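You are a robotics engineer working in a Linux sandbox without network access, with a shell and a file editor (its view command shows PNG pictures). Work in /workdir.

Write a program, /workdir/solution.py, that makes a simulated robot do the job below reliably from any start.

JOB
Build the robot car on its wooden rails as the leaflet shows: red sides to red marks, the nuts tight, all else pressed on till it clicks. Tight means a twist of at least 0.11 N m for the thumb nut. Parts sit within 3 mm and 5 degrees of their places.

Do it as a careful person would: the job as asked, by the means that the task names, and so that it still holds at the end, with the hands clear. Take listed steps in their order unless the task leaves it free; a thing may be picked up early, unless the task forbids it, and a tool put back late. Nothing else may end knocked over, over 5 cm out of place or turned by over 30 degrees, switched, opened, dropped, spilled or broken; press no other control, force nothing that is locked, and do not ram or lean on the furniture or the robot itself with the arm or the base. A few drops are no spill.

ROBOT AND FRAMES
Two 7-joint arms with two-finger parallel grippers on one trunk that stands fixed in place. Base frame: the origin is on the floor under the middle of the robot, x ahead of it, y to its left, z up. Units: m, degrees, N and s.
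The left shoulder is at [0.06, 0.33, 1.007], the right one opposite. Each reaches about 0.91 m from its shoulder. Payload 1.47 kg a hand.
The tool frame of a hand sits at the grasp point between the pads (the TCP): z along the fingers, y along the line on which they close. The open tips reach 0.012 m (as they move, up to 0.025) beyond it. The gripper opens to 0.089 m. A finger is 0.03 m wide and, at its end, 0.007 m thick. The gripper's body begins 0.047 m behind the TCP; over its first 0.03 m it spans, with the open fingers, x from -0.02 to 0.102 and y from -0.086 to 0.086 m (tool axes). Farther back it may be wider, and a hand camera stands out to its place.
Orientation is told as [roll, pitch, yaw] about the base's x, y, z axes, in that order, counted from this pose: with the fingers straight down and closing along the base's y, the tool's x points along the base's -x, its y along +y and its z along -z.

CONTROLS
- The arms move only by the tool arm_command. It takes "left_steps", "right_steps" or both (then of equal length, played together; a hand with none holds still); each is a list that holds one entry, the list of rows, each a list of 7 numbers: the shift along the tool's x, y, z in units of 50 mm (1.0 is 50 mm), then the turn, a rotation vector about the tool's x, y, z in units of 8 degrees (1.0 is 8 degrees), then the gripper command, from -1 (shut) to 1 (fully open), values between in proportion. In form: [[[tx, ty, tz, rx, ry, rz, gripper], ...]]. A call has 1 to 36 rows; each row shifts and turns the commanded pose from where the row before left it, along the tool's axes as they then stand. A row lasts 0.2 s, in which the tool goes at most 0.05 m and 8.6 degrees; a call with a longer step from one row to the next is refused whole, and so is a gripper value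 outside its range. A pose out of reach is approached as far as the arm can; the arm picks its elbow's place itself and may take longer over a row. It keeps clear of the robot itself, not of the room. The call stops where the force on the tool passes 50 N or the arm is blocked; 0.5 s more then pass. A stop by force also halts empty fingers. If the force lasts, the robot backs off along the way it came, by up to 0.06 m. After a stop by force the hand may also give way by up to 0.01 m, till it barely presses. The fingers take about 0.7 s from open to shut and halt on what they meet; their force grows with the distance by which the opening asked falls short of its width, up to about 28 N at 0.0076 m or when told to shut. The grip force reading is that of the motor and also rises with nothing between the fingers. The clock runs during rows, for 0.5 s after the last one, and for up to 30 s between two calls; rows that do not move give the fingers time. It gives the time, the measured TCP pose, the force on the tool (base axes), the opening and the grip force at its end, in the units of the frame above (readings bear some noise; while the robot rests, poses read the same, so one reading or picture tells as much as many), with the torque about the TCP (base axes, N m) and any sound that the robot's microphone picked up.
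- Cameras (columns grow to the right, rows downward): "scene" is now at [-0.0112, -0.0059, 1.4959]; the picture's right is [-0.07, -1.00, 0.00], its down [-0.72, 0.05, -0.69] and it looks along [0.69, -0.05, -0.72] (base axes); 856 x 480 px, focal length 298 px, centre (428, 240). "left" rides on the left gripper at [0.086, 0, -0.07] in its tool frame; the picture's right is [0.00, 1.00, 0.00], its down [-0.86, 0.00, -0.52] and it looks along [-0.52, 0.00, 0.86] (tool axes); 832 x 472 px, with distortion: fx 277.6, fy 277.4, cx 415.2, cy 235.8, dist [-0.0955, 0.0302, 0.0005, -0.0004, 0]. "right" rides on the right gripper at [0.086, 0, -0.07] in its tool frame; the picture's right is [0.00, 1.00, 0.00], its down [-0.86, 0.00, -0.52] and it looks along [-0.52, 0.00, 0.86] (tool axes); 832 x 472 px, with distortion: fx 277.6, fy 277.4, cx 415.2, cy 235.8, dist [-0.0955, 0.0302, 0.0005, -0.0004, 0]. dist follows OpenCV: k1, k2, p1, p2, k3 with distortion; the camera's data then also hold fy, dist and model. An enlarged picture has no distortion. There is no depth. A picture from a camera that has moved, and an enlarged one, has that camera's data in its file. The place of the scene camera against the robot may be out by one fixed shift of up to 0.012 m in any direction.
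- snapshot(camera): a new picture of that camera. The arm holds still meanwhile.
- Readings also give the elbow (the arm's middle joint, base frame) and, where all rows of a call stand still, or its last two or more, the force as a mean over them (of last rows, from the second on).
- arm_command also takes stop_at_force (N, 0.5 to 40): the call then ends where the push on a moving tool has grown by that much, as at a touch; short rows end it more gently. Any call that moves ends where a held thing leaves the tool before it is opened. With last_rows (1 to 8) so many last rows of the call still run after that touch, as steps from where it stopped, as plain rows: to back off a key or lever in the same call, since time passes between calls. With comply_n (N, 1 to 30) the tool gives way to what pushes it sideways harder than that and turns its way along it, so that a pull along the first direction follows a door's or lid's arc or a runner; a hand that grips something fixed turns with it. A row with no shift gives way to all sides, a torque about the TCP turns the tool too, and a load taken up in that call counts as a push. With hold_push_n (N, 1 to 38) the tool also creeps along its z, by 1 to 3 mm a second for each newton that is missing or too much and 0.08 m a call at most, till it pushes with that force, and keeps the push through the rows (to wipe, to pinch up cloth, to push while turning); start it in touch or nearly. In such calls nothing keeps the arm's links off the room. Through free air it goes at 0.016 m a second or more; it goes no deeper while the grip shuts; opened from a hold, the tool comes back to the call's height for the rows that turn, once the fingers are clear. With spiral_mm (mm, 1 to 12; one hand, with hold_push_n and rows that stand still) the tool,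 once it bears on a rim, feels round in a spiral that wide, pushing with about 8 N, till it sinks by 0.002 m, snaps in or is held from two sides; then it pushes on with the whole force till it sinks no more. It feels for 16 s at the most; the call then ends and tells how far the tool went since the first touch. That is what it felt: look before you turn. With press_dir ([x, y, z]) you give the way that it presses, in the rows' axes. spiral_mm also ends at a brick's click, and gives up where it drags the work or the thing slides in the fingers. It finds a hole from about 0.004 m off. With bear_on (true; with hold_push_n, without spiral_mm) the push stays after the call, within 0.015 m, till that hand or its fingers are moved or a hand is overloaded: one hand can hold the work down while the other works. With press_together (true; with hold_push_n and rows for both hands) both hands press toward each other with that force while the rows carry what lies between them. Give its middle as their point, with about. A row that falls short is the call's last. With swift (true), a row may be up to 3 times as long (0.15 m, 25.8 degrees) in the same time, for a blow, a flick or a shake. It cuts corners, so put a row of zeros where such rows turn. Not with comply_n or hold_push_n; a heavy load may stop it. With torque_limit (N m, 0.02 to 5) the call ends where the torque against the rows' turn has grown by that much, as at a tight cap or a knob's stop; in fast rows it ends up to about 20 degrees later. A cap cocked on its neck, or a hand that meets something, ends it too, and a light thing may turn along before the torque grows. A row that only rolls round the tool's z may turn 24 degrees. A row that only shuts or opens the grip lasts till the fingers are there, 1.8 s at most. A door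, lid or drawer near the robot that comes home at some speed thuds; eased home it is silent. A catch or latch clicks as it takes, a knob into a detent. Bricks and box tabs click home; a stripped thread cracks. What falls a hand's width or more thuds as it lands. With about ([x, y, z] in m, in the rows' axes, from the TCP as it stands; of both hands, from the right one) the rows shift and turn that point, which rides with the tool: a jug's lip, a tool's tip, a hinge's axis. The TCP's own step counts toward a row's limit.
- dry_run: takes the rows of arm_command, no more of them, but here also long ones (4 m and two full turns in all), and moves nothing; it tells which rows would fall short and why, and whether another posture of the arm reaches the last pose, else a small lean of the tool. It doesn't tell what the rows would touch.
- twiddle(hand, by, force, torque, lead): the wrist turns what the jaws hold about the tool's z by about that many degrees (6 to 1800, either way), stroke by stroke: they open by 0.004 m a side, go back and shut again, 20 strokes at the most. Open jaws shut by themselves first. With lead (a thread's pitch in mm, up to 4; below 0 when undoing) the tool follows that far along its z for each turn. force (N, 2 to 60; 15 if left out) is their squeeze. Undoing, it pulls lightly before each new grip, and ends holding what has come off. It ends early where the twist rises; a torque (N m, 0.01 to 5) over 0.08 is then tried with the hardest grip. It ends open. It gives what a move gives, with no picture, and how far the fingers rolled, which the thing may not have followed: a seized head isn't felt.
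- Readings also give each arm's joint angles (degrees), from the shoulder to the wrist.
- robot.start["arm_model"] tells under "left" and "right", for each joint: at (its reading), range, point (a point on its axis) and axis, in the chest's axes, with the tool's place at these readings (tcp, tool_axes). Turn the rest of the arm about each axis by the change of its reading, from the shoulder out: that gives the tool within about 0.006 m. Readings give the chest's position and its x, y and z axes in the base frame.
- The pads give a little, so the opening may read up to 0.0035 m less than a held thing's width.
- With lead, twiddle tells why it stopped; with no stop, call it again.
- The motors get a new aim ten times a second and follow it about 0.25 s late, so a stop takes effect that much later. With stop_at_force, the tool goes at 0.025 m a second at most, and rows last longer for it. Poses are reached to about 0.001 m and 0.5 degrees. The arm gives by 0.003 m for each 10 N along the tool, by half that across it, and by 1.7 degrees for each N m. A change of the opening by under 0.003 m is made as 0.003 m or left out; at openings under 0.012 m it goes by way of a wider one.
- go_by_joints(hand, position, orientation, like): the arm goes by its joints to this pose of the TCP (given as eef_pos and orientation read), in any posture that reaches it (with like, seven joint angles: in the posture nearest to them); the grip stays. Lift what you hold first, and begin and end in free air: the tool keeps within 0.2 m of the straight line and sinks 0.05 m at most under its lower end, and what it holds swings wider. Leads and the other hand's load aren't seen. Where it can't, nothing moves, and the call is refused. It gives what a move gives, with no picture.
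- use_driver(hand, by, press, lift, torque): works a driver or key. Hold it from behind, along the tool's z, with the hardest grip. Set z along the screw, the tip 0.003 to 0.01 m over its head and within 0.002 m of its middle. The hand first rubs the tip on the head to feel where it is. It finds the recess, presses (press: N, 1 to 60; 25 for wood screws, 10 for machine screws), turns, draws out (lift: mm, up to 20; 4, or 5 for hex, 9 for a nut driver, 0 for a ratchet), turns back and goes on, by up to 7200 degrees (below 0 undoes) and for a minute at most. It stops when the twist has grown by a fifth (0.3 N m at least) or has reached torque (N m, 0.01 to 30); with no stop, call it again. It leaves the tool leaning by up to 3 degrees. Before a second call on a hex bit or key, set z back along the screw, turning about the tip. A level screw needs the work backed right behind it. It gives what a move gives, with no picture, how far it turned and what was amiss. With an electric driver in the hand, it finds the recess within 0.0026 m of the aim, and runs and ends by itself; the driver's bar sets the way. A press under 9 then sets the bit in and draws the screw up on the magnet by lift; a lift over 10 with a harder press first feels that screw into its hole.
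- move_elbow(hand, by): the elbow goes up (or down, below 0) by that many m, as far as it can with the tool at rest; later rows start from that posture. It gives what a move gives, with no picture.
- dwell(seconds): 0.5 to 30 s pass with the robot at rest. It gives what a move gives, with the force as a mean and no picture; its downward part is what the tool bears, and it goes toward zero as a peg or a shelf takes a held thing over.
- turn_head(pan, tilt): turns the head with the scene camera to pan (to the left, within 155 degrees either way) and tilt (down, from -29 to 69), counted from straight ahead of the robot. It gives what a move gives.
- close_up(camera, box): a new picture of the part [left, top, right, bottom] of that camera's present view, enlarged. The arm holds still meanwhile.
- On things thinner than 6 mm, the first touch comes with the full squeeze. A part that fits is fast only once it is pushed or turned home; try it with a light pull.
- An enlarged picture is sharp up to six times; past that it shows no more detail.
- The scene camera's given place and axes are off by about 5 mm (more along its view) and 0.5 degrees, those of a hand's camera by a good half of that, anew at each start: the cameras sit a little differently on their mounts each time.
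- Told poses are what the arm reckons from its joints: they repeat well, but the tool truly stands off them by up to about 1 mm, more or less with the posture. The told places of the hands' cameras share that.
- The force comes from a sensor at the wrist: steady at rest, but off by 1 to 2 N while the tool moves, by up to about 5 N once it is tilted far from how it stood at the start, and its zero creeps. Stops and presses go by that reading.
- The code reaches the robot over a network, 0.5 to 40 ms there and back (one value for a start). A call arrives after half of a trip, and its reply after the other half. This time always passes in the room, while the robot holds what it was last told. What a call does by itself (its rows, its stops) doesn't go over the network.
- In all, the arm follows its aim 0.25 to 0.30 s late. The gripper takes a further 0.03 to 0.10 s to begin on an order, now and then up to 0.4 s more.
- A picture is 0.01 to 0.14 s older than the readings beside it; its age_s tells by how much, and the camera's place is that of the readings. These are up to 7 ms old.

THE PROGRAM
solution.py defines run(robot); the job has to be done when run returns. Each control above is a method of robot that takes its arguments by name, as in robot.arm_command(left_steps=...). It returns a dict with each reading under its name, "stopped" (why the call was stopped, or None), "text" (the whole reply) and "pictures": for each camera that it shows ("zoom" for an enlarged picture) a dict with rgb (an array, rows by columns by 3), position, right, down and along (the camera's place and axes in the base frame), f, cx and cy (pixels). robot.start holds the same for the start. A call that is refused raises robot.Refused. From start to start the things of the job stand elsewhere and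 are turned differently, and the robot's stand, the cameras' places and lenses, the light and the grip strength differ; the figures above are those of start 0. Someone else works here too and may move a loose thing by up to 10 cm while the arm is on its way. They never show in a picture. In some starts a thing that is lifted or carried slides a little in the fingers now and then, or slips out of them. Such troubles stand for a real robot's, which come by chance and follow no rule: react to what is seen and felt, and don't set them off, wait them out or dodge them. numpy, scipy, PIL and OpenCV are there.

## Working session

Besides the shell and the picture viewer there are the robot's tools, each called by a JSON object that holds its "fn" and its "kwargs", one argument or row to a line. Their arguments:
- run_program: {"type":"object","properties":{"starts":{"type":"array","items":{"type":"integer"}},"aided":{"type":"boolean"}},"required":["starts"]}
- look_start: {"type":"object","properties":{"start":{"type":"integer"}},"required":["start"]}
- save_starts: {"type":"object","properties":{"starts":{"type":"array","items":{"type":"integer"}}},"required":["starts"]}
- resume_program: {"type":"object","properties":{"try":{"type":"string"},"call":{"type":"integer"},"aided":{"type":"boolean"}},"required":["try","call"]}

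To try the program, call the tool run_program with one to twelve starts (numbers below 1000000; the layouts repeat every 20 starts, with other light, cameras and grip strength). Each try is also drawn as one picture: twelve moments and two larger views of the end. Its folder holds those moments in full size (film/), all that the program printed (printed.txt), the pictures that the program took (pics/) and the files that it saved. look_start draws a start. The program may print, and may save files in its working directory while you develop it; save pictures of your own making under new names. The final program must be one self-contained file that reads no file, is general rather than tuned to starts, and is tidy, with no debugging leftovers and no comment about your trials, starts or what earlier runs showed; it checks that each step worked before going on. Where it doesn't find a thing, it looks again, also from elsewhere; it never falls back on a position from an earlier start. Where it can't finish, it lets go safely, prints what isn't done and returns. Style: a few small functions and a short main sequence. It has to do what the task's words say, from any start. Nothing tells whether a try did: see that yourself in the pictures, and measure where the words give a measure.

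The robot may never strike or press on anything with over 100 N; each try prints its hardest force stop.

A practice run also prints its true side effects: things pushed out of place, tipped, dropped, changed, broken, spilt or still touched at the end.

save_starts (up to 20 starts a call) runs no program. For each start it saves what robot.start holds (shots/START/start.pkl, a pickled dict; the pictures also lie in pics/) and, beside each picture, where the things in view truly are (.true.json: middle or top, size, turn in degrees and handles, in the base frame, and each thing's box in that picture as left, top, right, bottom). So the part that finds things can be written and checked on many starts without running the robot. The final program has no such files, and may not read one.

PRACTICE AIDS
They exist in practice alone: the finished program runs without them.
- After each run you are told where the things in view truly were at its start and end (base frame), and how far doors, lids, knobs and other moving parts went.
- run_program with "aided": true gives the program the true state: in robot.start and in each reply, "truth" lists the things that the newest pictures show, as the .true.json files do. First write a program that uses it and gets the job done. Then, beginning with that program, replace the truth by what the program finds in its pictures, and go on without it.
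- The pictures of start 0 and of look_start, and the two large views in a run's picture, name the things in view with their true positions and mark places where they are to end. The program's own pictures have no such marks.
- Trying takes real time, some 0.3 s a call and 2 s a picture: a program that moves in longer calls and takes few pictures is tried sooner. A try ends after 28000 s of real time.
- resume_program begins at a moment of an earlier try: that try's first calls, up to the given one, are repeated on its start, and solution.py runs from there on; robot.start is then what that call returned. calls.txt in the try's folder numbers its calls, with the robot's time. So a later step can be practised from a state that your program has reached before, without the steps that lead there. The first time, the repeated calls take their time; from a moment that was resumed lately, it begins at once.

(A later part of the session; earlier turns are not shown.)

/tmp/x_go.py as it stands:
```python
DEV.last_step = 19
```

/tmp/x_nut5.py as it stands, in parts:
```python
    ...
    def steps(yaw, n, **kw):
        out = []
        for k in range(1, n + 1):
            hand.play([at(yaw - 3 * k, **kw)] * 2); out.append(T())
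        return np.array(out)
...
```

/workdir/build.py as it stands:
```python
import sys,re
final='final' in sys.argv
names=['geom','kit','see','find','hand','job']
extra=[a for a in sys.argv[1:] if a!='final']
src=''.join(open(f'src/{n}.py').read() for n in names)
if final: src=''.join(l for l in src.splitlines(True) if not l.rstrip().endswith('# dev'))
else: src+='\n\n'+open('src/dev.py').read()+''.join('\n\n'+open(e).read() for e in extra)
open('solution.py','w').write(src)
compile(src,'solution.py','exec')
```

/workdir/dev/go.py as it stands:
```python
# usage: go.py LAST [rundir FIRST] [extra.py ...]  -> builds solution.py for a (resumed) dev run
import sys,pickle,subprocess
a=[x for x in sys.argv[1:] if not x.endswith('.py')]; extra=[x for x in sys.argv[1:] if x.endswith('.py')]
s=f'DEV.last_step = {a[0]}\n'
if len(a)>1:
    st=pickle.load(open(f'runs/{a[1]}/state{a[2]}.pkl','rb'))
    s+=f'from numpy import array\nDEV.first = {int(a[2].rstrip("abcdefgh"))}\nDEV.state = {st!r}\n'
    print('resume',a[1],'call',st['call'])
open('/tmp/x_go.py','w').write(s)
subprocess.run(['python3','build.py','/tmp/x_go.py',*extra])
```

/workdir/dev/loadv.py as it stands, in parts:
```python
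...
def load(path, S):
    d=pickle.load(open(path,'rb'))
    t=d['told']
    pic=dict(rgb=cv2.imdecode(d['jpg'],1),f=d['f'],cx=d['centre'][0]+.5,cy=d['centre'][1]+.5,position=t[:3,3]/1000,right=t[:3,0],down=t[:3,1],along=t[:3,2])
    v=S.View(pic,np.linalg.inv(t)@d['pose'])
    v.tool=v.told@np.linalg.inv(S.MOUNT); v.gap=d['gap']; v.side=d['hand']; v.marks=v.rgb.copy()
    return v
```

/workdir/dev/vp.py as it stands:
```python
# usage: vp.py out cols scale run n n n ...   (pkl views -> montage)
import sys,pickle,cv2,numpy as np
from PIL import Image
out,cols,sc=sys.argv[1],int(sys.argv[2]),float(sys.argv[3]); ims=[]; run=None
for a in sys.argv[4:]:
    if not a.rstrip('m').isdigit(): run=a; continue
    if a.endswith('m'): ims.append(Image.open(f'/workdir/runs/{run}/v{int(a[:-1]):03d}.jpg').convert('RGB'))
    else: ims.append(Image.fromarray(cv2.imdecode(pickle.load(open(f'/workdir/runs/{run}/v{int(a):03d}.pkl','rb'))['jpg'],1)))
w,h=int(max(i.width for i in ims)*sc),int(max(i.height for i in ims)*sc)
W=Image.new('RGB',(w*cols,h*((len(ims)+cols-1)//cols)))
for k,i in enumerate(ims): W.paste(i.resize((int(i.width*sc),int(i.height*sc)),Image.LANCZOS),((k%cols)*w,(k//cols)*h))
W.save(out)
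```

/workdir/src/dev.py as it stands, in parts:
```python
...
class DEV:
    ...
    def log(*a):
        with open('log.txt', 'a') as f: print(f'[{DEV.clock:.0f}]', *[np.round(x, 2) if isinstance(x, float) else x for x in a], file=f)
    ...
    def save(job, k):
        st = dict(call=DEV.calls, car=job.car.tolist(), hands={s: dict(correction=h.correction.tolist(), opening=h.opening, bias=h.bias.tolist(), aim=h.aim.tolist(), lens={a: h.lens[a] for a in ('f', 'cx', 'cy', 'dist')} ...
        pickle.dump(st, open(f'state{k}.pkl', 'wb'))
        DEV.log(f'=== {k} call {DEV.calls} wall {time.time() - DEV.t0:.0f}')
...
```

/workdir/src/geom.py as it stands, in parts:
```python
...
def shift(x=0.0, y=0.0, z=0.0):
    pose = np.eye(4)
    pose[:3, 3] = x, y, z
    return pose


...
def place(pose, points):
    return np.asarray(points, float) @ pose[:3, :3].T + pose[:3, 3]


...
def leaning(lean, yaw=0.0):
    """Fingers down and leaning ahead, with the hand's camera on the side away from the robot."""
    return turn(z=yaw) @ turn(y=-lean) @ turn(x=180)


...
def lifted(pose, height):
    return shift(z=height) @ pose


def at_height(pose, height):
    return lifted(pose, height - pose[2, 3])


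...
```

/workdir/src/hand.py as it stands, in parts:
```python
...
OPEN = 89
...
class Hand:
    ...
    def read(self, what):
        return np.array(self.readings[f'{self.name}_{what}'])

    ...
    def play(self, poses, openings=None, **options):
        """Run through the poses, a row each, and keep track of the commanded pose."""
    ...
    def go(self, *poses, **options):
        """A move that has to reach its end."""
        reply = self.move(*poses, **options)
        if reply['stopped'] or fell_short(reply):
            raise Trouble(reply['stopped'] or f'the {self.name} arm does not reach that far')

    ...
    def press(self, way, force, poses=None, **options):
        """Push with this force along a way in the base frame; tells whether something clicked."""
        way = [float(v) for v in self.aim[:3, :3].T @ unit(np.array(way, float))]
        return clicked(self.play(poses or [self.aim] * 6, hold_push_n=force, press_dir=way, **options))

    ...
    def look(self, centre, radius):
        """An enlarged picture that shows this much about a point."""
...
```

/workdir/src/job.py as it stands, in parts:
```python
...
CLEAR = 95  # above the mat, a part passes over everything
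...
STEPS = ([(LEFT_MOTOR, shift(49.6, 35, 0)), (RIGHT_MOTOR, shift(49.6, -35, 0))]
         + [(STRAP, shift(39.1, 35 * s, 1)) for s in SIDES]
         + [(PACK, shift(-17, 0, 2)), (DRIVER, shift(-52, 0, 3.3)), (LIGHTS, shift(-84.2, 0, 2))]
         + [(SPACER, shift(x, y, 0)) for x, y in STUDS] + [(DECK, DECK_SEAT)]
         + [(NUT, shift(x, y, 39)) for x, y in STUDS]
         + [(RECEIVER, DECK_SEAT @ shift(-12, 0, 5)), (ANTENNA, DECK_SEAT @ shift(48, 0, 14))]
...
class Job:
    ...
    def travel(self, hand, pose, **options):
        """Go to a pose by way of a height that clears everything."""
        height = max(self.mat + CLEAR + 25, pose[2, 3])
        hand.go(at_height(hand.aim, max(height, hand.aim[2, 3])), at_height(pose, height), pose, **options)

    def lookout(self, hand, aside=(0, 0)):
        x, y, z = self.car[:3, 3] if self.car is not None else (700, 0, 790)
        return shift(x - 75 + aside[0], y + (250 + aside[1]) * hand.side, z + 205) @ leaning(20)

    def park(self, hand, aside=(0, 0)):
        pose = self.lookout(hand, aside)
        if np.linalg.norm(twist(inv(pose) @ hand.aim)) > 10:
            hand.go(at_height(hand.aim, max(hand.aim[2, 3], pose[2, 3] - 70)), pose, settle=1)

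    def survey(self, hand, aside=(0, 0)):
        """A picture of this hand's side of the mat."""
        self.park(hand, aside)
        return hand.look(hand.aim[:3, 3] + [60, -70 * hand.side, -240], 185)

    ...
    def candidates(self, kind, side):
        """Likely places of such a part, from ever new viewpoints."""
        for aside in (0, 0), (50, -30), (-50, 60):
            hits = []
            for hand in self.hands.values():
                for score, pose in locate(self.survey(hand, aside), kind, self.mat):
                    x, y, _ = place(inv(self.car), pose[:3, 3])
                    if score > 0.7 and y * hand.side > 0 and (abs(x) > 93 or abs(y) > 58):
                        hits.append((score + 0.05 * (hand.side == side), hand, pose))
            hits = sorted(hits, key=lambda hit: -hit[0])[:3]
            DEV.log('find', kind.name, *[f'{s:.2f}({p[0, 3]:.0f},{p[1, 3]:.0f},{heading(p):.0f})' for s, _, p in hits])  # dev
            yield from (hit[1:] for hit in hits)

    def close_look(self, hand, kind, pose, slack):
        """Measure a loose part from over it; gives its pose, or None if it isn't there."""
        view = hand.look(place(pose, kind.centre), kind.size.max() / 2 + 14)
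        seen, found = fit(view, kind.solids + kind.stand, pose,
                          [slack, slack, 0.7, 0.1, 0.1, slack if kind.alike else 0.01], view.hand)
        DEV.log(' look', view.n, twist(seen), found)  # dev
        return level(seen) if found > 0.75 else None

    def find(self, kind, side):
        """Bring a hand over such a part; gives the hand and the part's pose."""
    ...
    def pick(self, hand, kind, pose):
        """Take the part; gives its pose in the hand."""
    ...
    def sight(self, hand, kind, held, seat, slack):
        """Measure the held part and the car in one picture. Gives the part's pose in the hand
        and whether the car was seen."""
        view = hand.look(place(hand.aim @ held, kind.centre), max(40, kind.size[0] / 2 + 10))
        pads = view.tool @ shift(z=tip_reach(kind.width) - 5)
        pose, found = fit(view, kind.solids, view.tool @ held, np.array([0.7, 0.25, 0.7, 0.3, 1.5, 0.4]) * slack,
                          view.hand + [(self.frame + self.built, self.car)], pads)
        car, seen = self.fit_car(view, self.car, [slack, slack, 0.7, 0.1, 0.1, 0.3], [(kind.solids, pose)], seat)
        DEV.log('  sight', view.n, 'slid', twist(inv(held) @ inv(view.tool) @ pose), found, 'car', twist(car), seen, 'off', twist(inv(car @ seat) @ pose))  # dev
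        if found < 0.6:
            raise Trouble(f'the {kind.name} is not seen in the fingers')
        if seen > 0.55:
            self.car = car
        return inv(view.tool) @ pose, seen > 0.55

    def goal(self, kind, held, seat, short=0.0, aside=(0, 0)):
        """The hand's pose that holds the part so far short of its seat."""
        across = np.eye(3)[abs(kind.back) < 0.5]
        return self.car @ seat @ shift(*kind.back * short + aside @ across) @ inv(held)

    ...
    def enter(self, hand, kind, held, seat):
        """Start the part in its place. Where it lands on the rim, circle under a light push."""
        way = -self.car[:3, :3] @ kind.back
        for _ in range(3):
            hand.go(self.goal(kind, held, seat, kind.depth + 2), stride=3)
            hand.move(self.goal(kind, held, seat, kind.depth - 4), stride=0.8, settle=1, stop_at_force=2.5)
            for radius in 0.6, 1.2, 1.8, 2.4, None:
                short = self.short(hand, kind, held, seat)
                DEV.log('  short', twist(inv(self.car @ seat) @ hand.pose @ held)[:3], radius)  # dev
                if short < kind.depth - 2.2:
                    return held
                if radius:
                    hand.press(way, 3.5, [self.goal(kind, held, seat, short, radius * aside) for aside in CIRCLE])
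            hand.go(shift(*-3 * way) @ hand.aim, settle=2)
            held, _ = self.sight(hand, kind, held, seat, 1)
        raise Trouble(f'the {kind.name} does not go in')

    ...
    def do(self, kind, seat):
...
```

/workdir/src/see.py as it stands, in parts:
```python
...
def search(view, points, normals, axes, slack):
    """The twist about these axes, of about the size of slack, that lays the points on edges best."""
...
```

View /tmp/m.png

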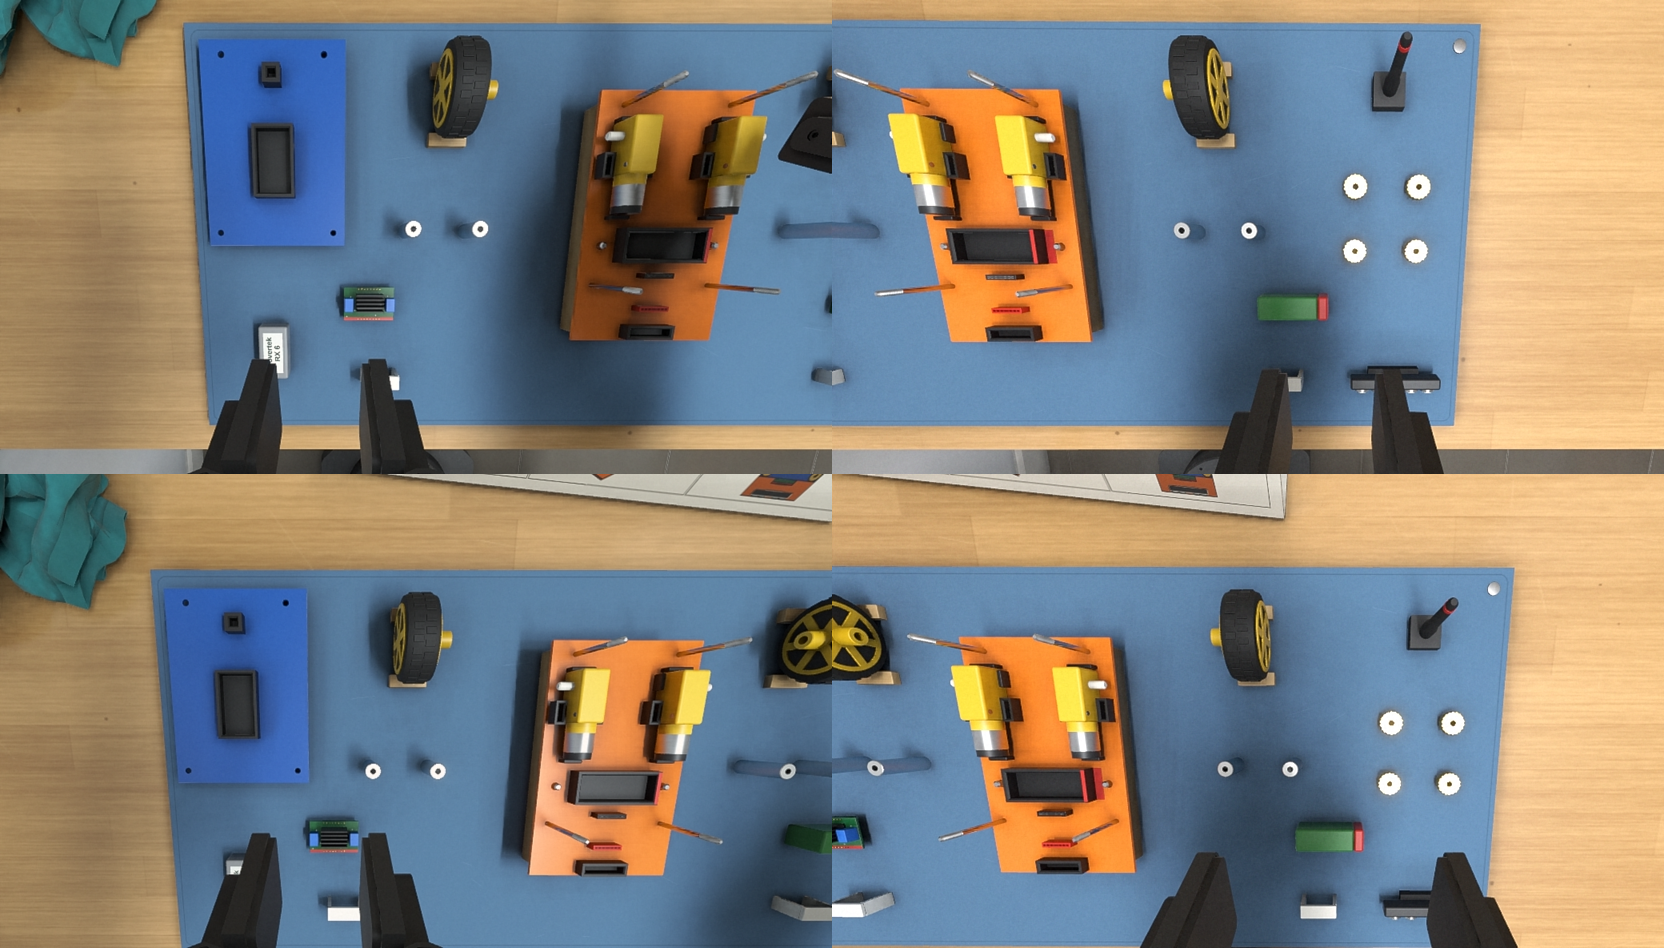

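```bash
cd /workdir && python3 dev/vp.py /tmp/m.png 2 1 024_start12 91m 024_start11 61m 024_start9 44m 024_start18 9m; grep -h -A12 "=== 4" runs/024_start{10,11,12,16,19}/log.txt | grep -E "short" | cut -c1-120; grep -A16 "=== 4" runs/024_start15/log.txt | grep -E " [lr] \{" | cut -c1-200
```

```text
[184]   short [0.16 0.02 7.85] 0.6
[187]   short [-0.04 -0.09  5.95] 1.2
[189]   short [ 0.22  0.18  1.86 -0.13 -0.33 -0.25]
[198]   short [-0.09 -0.18  8.1 ] 0.6
[201]   short [-0.23 -0.02  6.81] 1.2
[204]   short [-0.31 -0.14  6.68] 1.8
[190]   short [-0.14  0.22  7.61] 0.6
[193]   short [0.13 0.22 6.92] 1.2
[196]   short [0.04 0.21 5.82] 1.8
[195]   short [-0.04 -0.17  7.75] 0.6
[198]   short [-0.17  0.03  6.56] 1.2
[200]   short [ 0.11  0.29  2.16  0.18 -0.39 -0.06]
[199]   short [-0.06 -0.14  7.96] 0.6
[202]   short [-0.19 -0.09  5.77] 1.2
[203]   short [ 0.3   0.11  1.97  0.24 -0.21  0.02]
[197]     r {'stop_at_force': 2.5} [697.7  -56.22 832.9 ] F [-0.3 -0.3 -0.7] T [-0.05 -0.03 -0.02] gap 55.9 in row 7 (right hand): the force on the tool changed by as much as  {}
[200]     r {'hold_push_n': 3.5} [697.9  -56.22 831.2 ] F [-0.8 -0.8  2.1] T [-0.07 -0.07 -0.03] gap 55.9  {}
[203]     r {'hold_push_n': 3.5} [698.1  -56.02 831.2 ] F [ 0.9 -2.1  2. ] T [-0.05 -0.11 -0.03] gap 55.9  {}
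[206]     r {'hold_push_n': 3.5} [697.7  -55.82 830.9 ] F [ 0.8 -2.   2.3] T [-0.08 -0.08 -0.03] gap 55.9  {}
[209]     r {'hold_push_n': 3.5} [697.6  -55.82 830.7 ] F [ 2.  -1.2  2. ] T [-0.02 -0.1  -0.03] gap 55.9  {}
```

View /tmp/m.png

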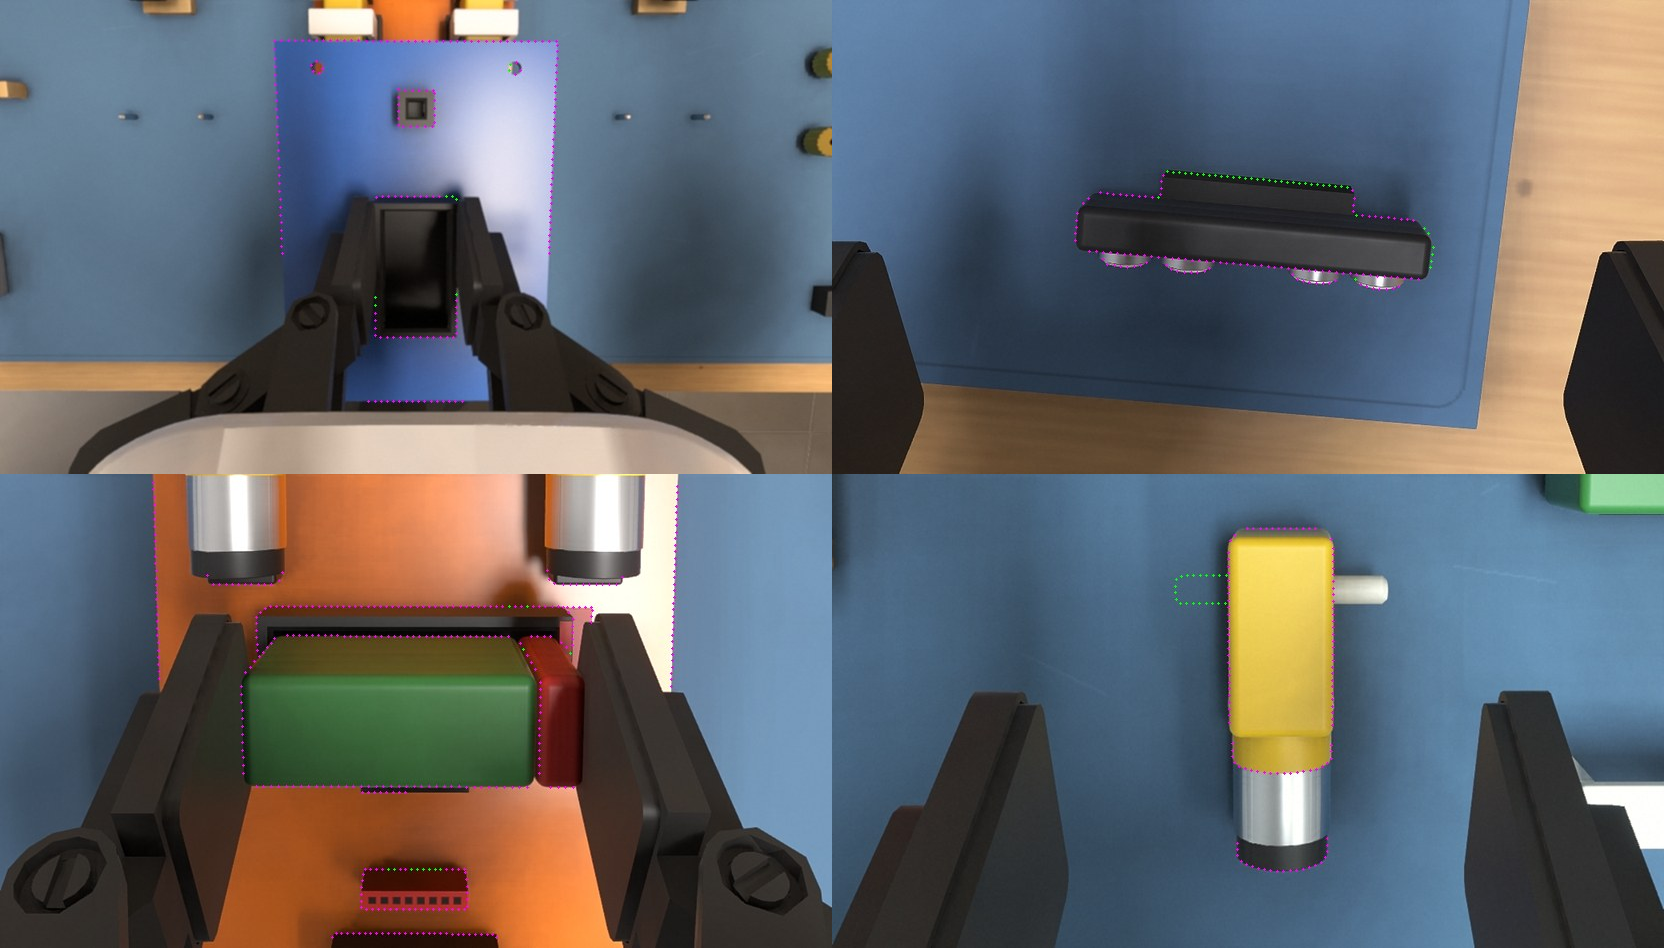

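```bash
cd /workdir && cat > dev/steps.py <<'E'
# usage: steps.py RUNPREFIX STEP pattern [width] : lines of that step matching the pattern, for every start
import sys,glob,re
pre,step,pat=sys.argv[1:4]; w=int(sys.argv[4]) if len(sys.argv)>4 else 150
for d in sorted(glob.glob(f'/workdir/runs/{pre}*'),key=lambda d:int(d.split('start')[1])):
    k=None; out=[]
    for l in open(d+'/log.txt'):
        m=re.search(r'=== (\d+)',l)
        if m: k=m.group(1)
        elif (step=='*' or k in step.split(',')) and re.search(pat,l): out.append(f'{k}:'+re.sub(r'\s+',' ',l)[:w])
    if out: print('##',d.split('/')[-1]); print('\n'.join(out))
E
cat > dev/shorts.py <<'E'
import sys,glob,re,collections
T=collections.defaultdict(list)
for d in sorted(glob.glob(f'/workdir/runs/{sys.argv[1]}*'),key=lambda d:int(d.split('start')[1])):
    k=None; cur={}
    for l in open(d+'/log.txt'):
        m=re.search(r'=== (\d+)',l)
        if m: k=int(m.group(1))
        m=re.search(r' short \[([^\]]*)\]',l)
        if m:
            v=[float(x) for x in m.group(1).split()]
            cur.setdefault(k,[]).append(('' if len(v)==3 else 'p')+f'{abs(v[1]) if k>=18 else v[2]:.1f}')
        if "'snap'" in l or "'click'" in l: cur.setdefault(k,[]).append('*')
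    for k,v in cur.items(): T[k].append(d.split('start')[1]+':'+','.join(v[:9]))
for k in sorted(T): print(k,'  '.join(T[k]))
E
python3 dev/shorts.py 024; python3 dev/steps.py 024_start10 '12,13,14,15,16,17,18,19' 'find|TROUBLE' 110
```

```text
0 8:4.6,p0.1  9:9.3,8.3,0.1,p-0.1  10:5.0,p0.1  11:4.6,p-0.2  12:4.8,p0.1  13:5.3,p0.4  14:5.0,p0.4  15:8.9,-0.1,p-0.3  16:9.2,9.1,0.3,p0.3  17:5.0,p0.2  18:5.0,p0.5  19:4.8,p-0.0
1 8:7.9,7.5,-0.1,p-0.2  9:6.0,p-0.2  10:4.7,p0.2  11:8.5,0.4,p0.2  12:7.8,7.5,5.9,p-0.1  13:4.2,p-0.3  15:8.8,1.7,p-0.1  16:9.4,2.4,p0.3  17:8.9,0.6,p-0.1  19:7.8,7.5,2.5,p-0.1
2 8:4.4,p0.0,*,p-0.3  9:3.0,p0.1,*,p-0.2  10:4.5,p-0.0,*,p-0.1  11:4.5,p0.2,*,p-0.2  12:4.6,p0.3,*,p0.3  13:4.5,p0.5,*,p0.3  15:4.0,p0.5,*,p0.2  16:3.5,p0.4,*,p0.3  17:4.2,p0.5,*,p-0.2  19:3.4,p0.0,*,p0.3
3 9:6.7,1.7,p0.5,*,p0.5  10:3.6,p-0.2,*,p-0.2  11:3.7,p0.4,*,p0.1  12:4.1,p0.4,*,p0.1  15:4.0,p-0.1,*,p0.1  16:4.5,p0.5,*,p0.3  19:4.5,p0.0,*,p0.2
4 9:9.9,8.6,8.1,8.2,8.3,9.4,8.2,8.1,8.1  10:7.8,6.0,p1.9,*,p-3.5  11:8.1,6.8,6.7,p3.1,*,p-2.7  12:7.6,6.9,5.8,p2.1,*,p-3.4  15:9.3,7.7,7.6,7.3,7.2,10.0,7.9,7.7,7.7  16:7.8,6.6,p2.2,*,p-3.2  19:8.0,5.8,p2.0,*,p-3.2
5 10:1.8,p-0.3,*,p-0.2  11:0.9,p-0.7,*,p-0.9  12:1.0,p-0.4,*,p-0.2  16:1.1,p-0.3,*,p-0.2  19:1.4,p-0.2,*,p0.1
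6 10:4.8,p-0.7,*,p-1.0  12:3.5,p-0.4,*,p-0.9  16:3.0,p-0.6,*,p-1.1  19:2.9,p-0.9,*,p-0.7
7 10:47.7,p-1.0  12:45.5,p0.1  16:50.5,50.6,39.6,p32.4  19:50.1,49.4,27.2,p-0.1
8 10:45.8,p-0.7  12:45.4,p-1.9  16:45.6,p-1.3  19:45.2,p29.1
9 10:45.8,p31.9  12:48.5,42.8,p30.4  16:46.7,p1.4  19:46.2,p30.8
10 10:45.3,p31.9  12:45.8,p0.5  16:45.3,p-0.3  19:45.6,p-0.8
12 10:6.5,p4.2
13 10:9.7,4.0,p4.0
14 10:6.7,p5.4
15 10:7.5,p5.2
16 10:5.6,p-11.8,p-15.3,p-27.6,p-38.9
17 10:4.6,p-31.4,p-43.0,p-45.3,p-48.5
18 10:7.8,p0.8,*,p1.7
19 10:7.6,p0.2,*,p1.9
## 024_start10
12:[405] find thumb nut 0.95(747,-369,0) 0.92(747,-319,0) 0.85(697,-370,0) 
13:[435] find thumb nut 0.97(747,-320,0) 0.91(696,-369,0) 0.81(783,-218,0) 
14:[465] find thumb nut 0.85(696,-370,0) 0.80(788,108,0) 0.77(696,-320,0) 
15:[493] find thumb nut 0.82(782,-217,0) 0.81(696,-320,0) 0.74(788,108,0) 
16:[527] find receiver 0.95(612,240,2) 
17:[562] find antenna 0.94(817,-344,2) 0.93(816,-344,-8) 
18:[599] find left wheel 0.99(811,99,0) 0.81(809,-209,178) 
19:[644] find right wheel 0.84(807,-211,-5) 
```

```bash
cd /workdir && python3 dev/steps.py 024_start12 '9' '.' 210 | tail -12;  python3 dev/steps.py 024_start16 '7' '.' 210 | tail -12; python3 dev/steps.py 024 '7,8,9,10' 'check' 90
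```

```text
9:[338] look 75 [711.88 131.96 748.84 -0. -0. 0. ] 1.0 
9:[340] look 76 [712.15 131.81 749.05 0. 0. 0. ] 1.0 
9:[344] gripped 12.0 27.8 [ 0.5 -0.4 1. ] [ 0.15 -0.14 0.02] 
9:[348] sight 77 slid [-0.38 -0.21 0.19 0.02 0.53 0.03] 1.0 car [717.95 -53.27 783.39 -0.03 0.07 -0.07] 0.95 off [-0.27 -1.35 60.2 0.18 0.43 -0.27] 
9:[350] sight 78 slid [-0.07 0. 0.06 0.01 0.21 -0. ] 0.97 car [718.43 -52.37 783.42 -0. 0.03 0.01] 0.99 off [-0.21 -0.27 52.54 0.16 0.2 0.16] 
9:[354] l {'stop_at_force': 2.5} [666.6 -7.29 884.25] F [-0.1 -0.1 0.4] T [0.01 0.03 0. ] gap 12.0 in row 9 (left hand): the force on the tool changed by as much as w {} 
9:[354] short [-0.35 -0.03 48.45] 0.6 
9:[356] l {'hold_push_n': 3.5} [666.5 -7.49 878.55] F [-0.2 -1.1 0.3] T [0.06 0.08 0.04] gap 12.0 {} 
9:[356] short [-0.44 -0.23 42.75] 1.2 
9:[358] l {'stop_at_force': 6} [667. -7.29 869.25] F [ 0.1 -0.5 0.5] T [0. 0.07 0. ] gap 12.0 in row 5 (left hand): the force on the tool changed by as much as w {} 
9:[360] short [ 0.16 -0.13 30.45 0.11 0.2 0.27] 
9:[363] check 79 [-0.08 0.15 -1.41 -0.17 -0.32 0.01] 1.0 car [717.61 -53.14 783.25 0.01 0.07 -0.33] 0.98 
7:[302] gripped 11.9 26.9 [-0.7 -0.5 0.4] [ 0.22 -0.19 -0.32] 
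7:[306] sight 65 slid [-1.1 -0.11 0.46 -0.01 0.51 0.01] 0.91 car [719.11 -53.27 783.12 -0.03 0.03 -0.3 ] 0.82 off [-2.13 -1.21 61.58 0.08 0.57 0.19] 
7:[308] sight 66 slid [ 0.02 -0.06 -0.02 0. -0.01 0.01] 1.0 car [719.12 -53.12 782.94 0. 0.03 -0.45] 0.7 off [-0.28 0.42 52.84 0.01 0.09 0.36] 
7:[311] l {'stop_at_force': 2.5} [796.9 -15.35 885.53] F [-0.4 -0.7 1. ] T [ 0.1 -0.06 0.05] gap 11.9 in row 7 (left hand): the force on the tool changed by as much as w {} 
7:[311] short [ 0.22 0.32 50.45] 0.6 
7:[314] l {'hold_push_n': 3.5} [797.3 -15.85 885.63] F [-1. -0.2 2.8] T [ 0.08 -0.05 0.04] gap 11.9 {} 
7:[314] short [ 0.72 -0.25 50.56] 1.2 
7:[317] l {'hold_push_n': 3.5} [796.4 -15.15 874.63] F [-1.1 -0.6 0.1] T [ 0.05 -0.08 0.04] gap 11.9 {} 
7:[317] short [-0.18 0.41 39.56] 1.8 
7:[319] l {'stop_at_force': 6} [796.6 -15.15 870.83] F [-1. -0.6 -0.3] T [ 0.07 -0.14 0.05] gap 11.9 in row 4 (left hand): the force on the tool changed by as much as w {} 
7:[320] short [ 0.02 0.31 32.36 -0.01 -0.02 -0.12] 
7:[324] check 67 [-0.52 0.02 -0.76 -0.09 -0.83 -0.01] 1.0 car [719.54 -52.96 783.58 0. 0.03 -0.14] 0.91 
## 024_start10
7:[293] check 65 [ 0.09 -0.07 1.22 0.11 0.28 0.01] 1.0 car [720.79 -55.04 784.66 -0.01 0.02 
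8:[322] check 72 [-0.31 0.15 -0.41 -0.35 -0.44 -0.04] 1.0 car [719.18 -54.73 784.23 -0.02 0.
9:[350] check 79 [-0.21 0.37 -1.31 -0.46 -0.46 0.02] 1.0 car [720.76 -54.76 784.65 -0.04 -0.
10:[377] check 86 [-0.04 0.27 -0.43 -0.35 -0.13 -0.03] 1.0 car [718.7 -54.55 782.91 0.02 -0. 
## 024_start12
7:[302] check 65 [-0.14 -0.09 0.59 0.01 -0.19 0.03] 0.96 car [717.89 -53.02 782.6 -0.03 0.02
8:[332] check 72 [-0.38 0.19 0.1 -0.41 -0.52 -0.04] 1.0 car [717.92 -54.07 782.25 -0. -0.01 
9:[363] check 79 [-0.08 0.15 -1.41 -0.17 -0.32 0.01] 1.0 car [717.61 -53.14 783.25 0.01 0.07
10:[392] check 86 [ 0.02 0.33 -0.29 -0.54 0.02 -0.04] 1.0 car [717.33 -54.39 782.3 0.03 0.02 
## 024_start16
7:[324] check 67 [-0.52 0.02 -0.76 -0.09 -0.83 -0.01] 1.0 car [719.54 -52.96 783.58 0. 0.03 
8:[354] check 74 [-0.42 0.27 -0.03 -0.5 -0.57 -0.05] 1.0 car [718.85 -53.86 783.85 0. -0.01 
9:[383] check 81 [-0.18 -0.29 -0.97 0.45 -0.35 -0.02] 1.0 car [719.69 -53.12 784.07 -0.02 -0
10:[413] check 88 [-0.31 -0.09 -0.17 -0.02 -0.5 -0.02] 1.0 car [718.44 -54.36 783.23 0.01 0. 
## 024_start19
7:[312] check 65 [-0.17 0.12 1.98 -0.15 0.04 -0.01] 1.0 car [719.58 -54.63 783.94 -0.01 -0. 
8:[341] check 72 [ 0.18 0.12 -0.13 -0.21 0.27 0.03] 1.0 car [719.23 -54.5 783.82 0.01 0.01 -
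9:[370] check 79 [-0.12 -0.01 -1.18 -0.02 -0.36 0. ] 1.0 car [719.79 -54.69 784.22 -0.02 -0.
10:[399] check 86 [ 0.01 0.29 -0.44 -0.53 -0.05 -0.03] 1.0 car [719.24 -55.4 783.4 0.03 0.02 
```

```bash
cd /workdir && ls runs | tail -5 && ls dev
df -h /workdir | tail -1; du -sh runs
```

```text
024_start17
024_start18
024_start19
024_start8
024_start9
ba.py
base.py
cam.py
colstat.py
fit005.pkl
go.py
loadv.py
measure.py
models.py
mont.py
shorts.py
steps.py
t_car.py
t_deck.py
t_locate.py
t_masks.py
t_wheel.py
vp.py
x_look.py
x_servo.py
/dev/vda        252G  3.8G   78G   5% /
2.2G	runs
```

```bash
cd /workdir && cp -r src /tmp/src_024 && python3 - <<'E'
import re
s=open('src/job.py').read()
s=s.replace("return shift(x - 75 + aside[0], y + (250 + aside[1]) * hand.side, z + 205) @ leaning(20)","return shift(x - 135 + aside[0], y + (230 + aside[1]) * hand.side, z + 255) @ leaning(22)")
s=s.replace("hand.look(hand.aim[:3, 3] + [60, -70 * hand.side, -240], 185)","hand.look(hand.aim[:3, 3] + [115, -70 * hand.side, -290], 185)")
s=s.replace("""        view = hand.look(place(hand.aim @ held, kind.centre), max(40, kind.size[0] / 2 + 10))
""","""        ends = place(hand.aim @ held, kind.centre), place(self.car @ seat, kind.centre)
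        view = hand.look(np.mean(ends, axis=0), max(30, kind.size[0] / 2) + 10 + np.linalg.norm(kind.peek) / 2)
""")
s=s.replace("hand.press(way, 3.5,","hand.press(way, 8 if kind.clicks else 3.5,")
s=s.replace("found > 0.75 else None","found > 0.65 else None")
s=s.replace("score + 0.05 * (hand.side == side)","score + 0.25 * (hand.side == side)")
open('src/job.py','w').write(s)
E
cat > /tmp/x_drop.py <<'E'
DEV.skip_screw = True
def hook(job):
    import random, os, json
    robot = job.hands[1].robot
    seed = int(abs(robot.start['left_eef_pos'][0] * 1e4) + 1e3 * robot.start['pictures']['left']['f']) % 100000
    rnd = random.Random(seed)
    first = rnd.choice([0, 0, 1, 2, 2, 3, 4, 4, 5, 6, 7, 9, 11, 12, 15, 16, 16, 17])
    DEV.log('seed', seed, 'first', first)
    for k, (kind, seat) in enumerate(STEPS[:first]):
        DEV.save(job, k); job.do(kind, seat)
    todo = [first] + rnd.sample(range(first + 1, 20), min(5, 19 - first))
    for k in todo:
        kind, seat = STEPS[k]
        DEV.save(job, k)
        try:
            before = [job.survey(h).n for h in job.hands.values()]
            hand, pose = job.find(kind, np.sign(seat[1, 3]))
            held = job.pick(hand, kind, pose)
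        except Trouble as t:
            DEV.log('TROUBLE', t); continue
        near = job.goal(kind, held, seat, kind.depth + 3)
        height = max(job.mat + CLEAR + 25, near[2, 3] + 8)
        way = hand.way([at_height(hand.aim, height), at_height(near, height), near], stride=20)
        cut = rnd.randrange(max(1, len(way) - 6), len(way)) if k == first else rnd.randrange(1, len(way))
        way = way[:cut + 3]
        hand.play(way, [hand.opening] * cut + [min(kind.width + 25, OPEN)] * 3)
        hand.opening = OPEN if kind.width > 50 else kind.width + 25
        drop = hand.pose[:3, 3]
        hand.go(lifted(hand.aim, 60), settle=8)
        after = [job.survey(h).n for h in job.hands.values()]
        r = robot.snapshot(camera='scene'); truth = r['truth'] + robot.snapshot(camera=hand.name)['truth']
        truth = {t['name'] + str(np.round(t['centre'], 3)): t for t in truth}
        old = getattr(DEV, 'truth', None) or robot.start['truth']
        rec = dict(k=k, first=first, kind=kind.name, before=before, after=after, drop=drop, car=job.car, truth=list(truth.values()), cut=cut, picked=pose, hand=hand.name)
        DEV.truth = list(truth.values())
        word = {'left motor': 'gear motor', 'right motor': 'gear motor', 'left wheel': 'wheel', 'right wheel': 'wheel', 'strap': 'strap'}.get(kind.name, kind.name)
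        same = [t for t in truth.values() if word in t['name']]
        seen = getattr(DEV, 'seen', [])
        same.sort(key=lambda t: np.linalg.norm(1000 * np.array(t['centre'][:2]) - drop[:2]) + 1000 * any(np.linalg.norm(np.array(t['centre']) - o['centre']) < .004 for o in old if word in o['name']) + 500 * any(np.linalg.norm(1000 * np.array(t['centre']) - place(job.car @ s, kk.centre)) < 16 for kk, s in STEPS[:first] if kk.name.split()[-1] == kind.name.split()[-1]))
        c = 1000 * np.array(same[0]['centre']) if same else drop - [0, 0, 100]
        rec['centre'] = c
        DEV.log('DROP', k, kind.name, 'cut', cut, len(way), 'from', drop, 'to', c, same and {a: same[0].get(a) for a in ('yaw', 'tilt')})
        rec['zoom'] = [h.look(c, kind.size.max() / 2 + 25).n for h in job.hands.values()]
        rec['close'] = []
        h = job.hands[1 if c[1] > job.car[1, 3] else -1]
        for dy in (-45, 45):
            try:
                job.travel(h, shift(c[0] - 50, c[1] + dy, job.mat + 150) @ leaning(28), settle=2)
                rec['close'].append(h.look(c, kind.size.max() / 2 + 25).n)
            except Trouble as t: DEV.log('TROUBLE', t)
        job.park(h)
        pickle.dump(rec, open(f'drop{k}.pkl', 'wb'))
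DEV.hook = hook
E
python3 dev/go.py 19 /tmp/x_drop.py; python3 - <<'E'
import pickle,json,glob
f=glob.glob('/workdir/shots/*/pics/*scene*.true.json')[0]; t=json.load(open(f)); print(type(t)); 
t=t if isinstance(t,list) else t.get('things',t)
print([x['name'] for x in t]); print(t[0])
E
```

```text
<class 'dict'>
['gear motor', 'gear motor', 'long spacer', 'long spacer', 'long spacer', 'long spacer', 'upper deck', 'motor strap', 'motor strap', 'green power pack', 'motor driver unit', 'headlight bar', 'thumb nut', 'thumb nut', 'thumb nut', 'thumb nut']
{'name': 'gear motor', 'centre': [0.606, 0.085, 0.762], 'size': [0.022, 0.063, 0.03], 'yaw': 177.0, 'tilt': 90, 'foot_top_z': [0.751, 0.773], 'box': [393, 303, 405, 329]}
```

```bash
cd /workdir && sed -i 's/kind.size.max() \/ 2 + 25/kind.size.max() \/ 2 + (25 if same else 55)/g' /tmp/x_drop.py && python3 dev/go.py 19 /tmp/x_drop.py && cp /tmp/x_drop.py dev/x_drop.py
```

```text
(no output)
```

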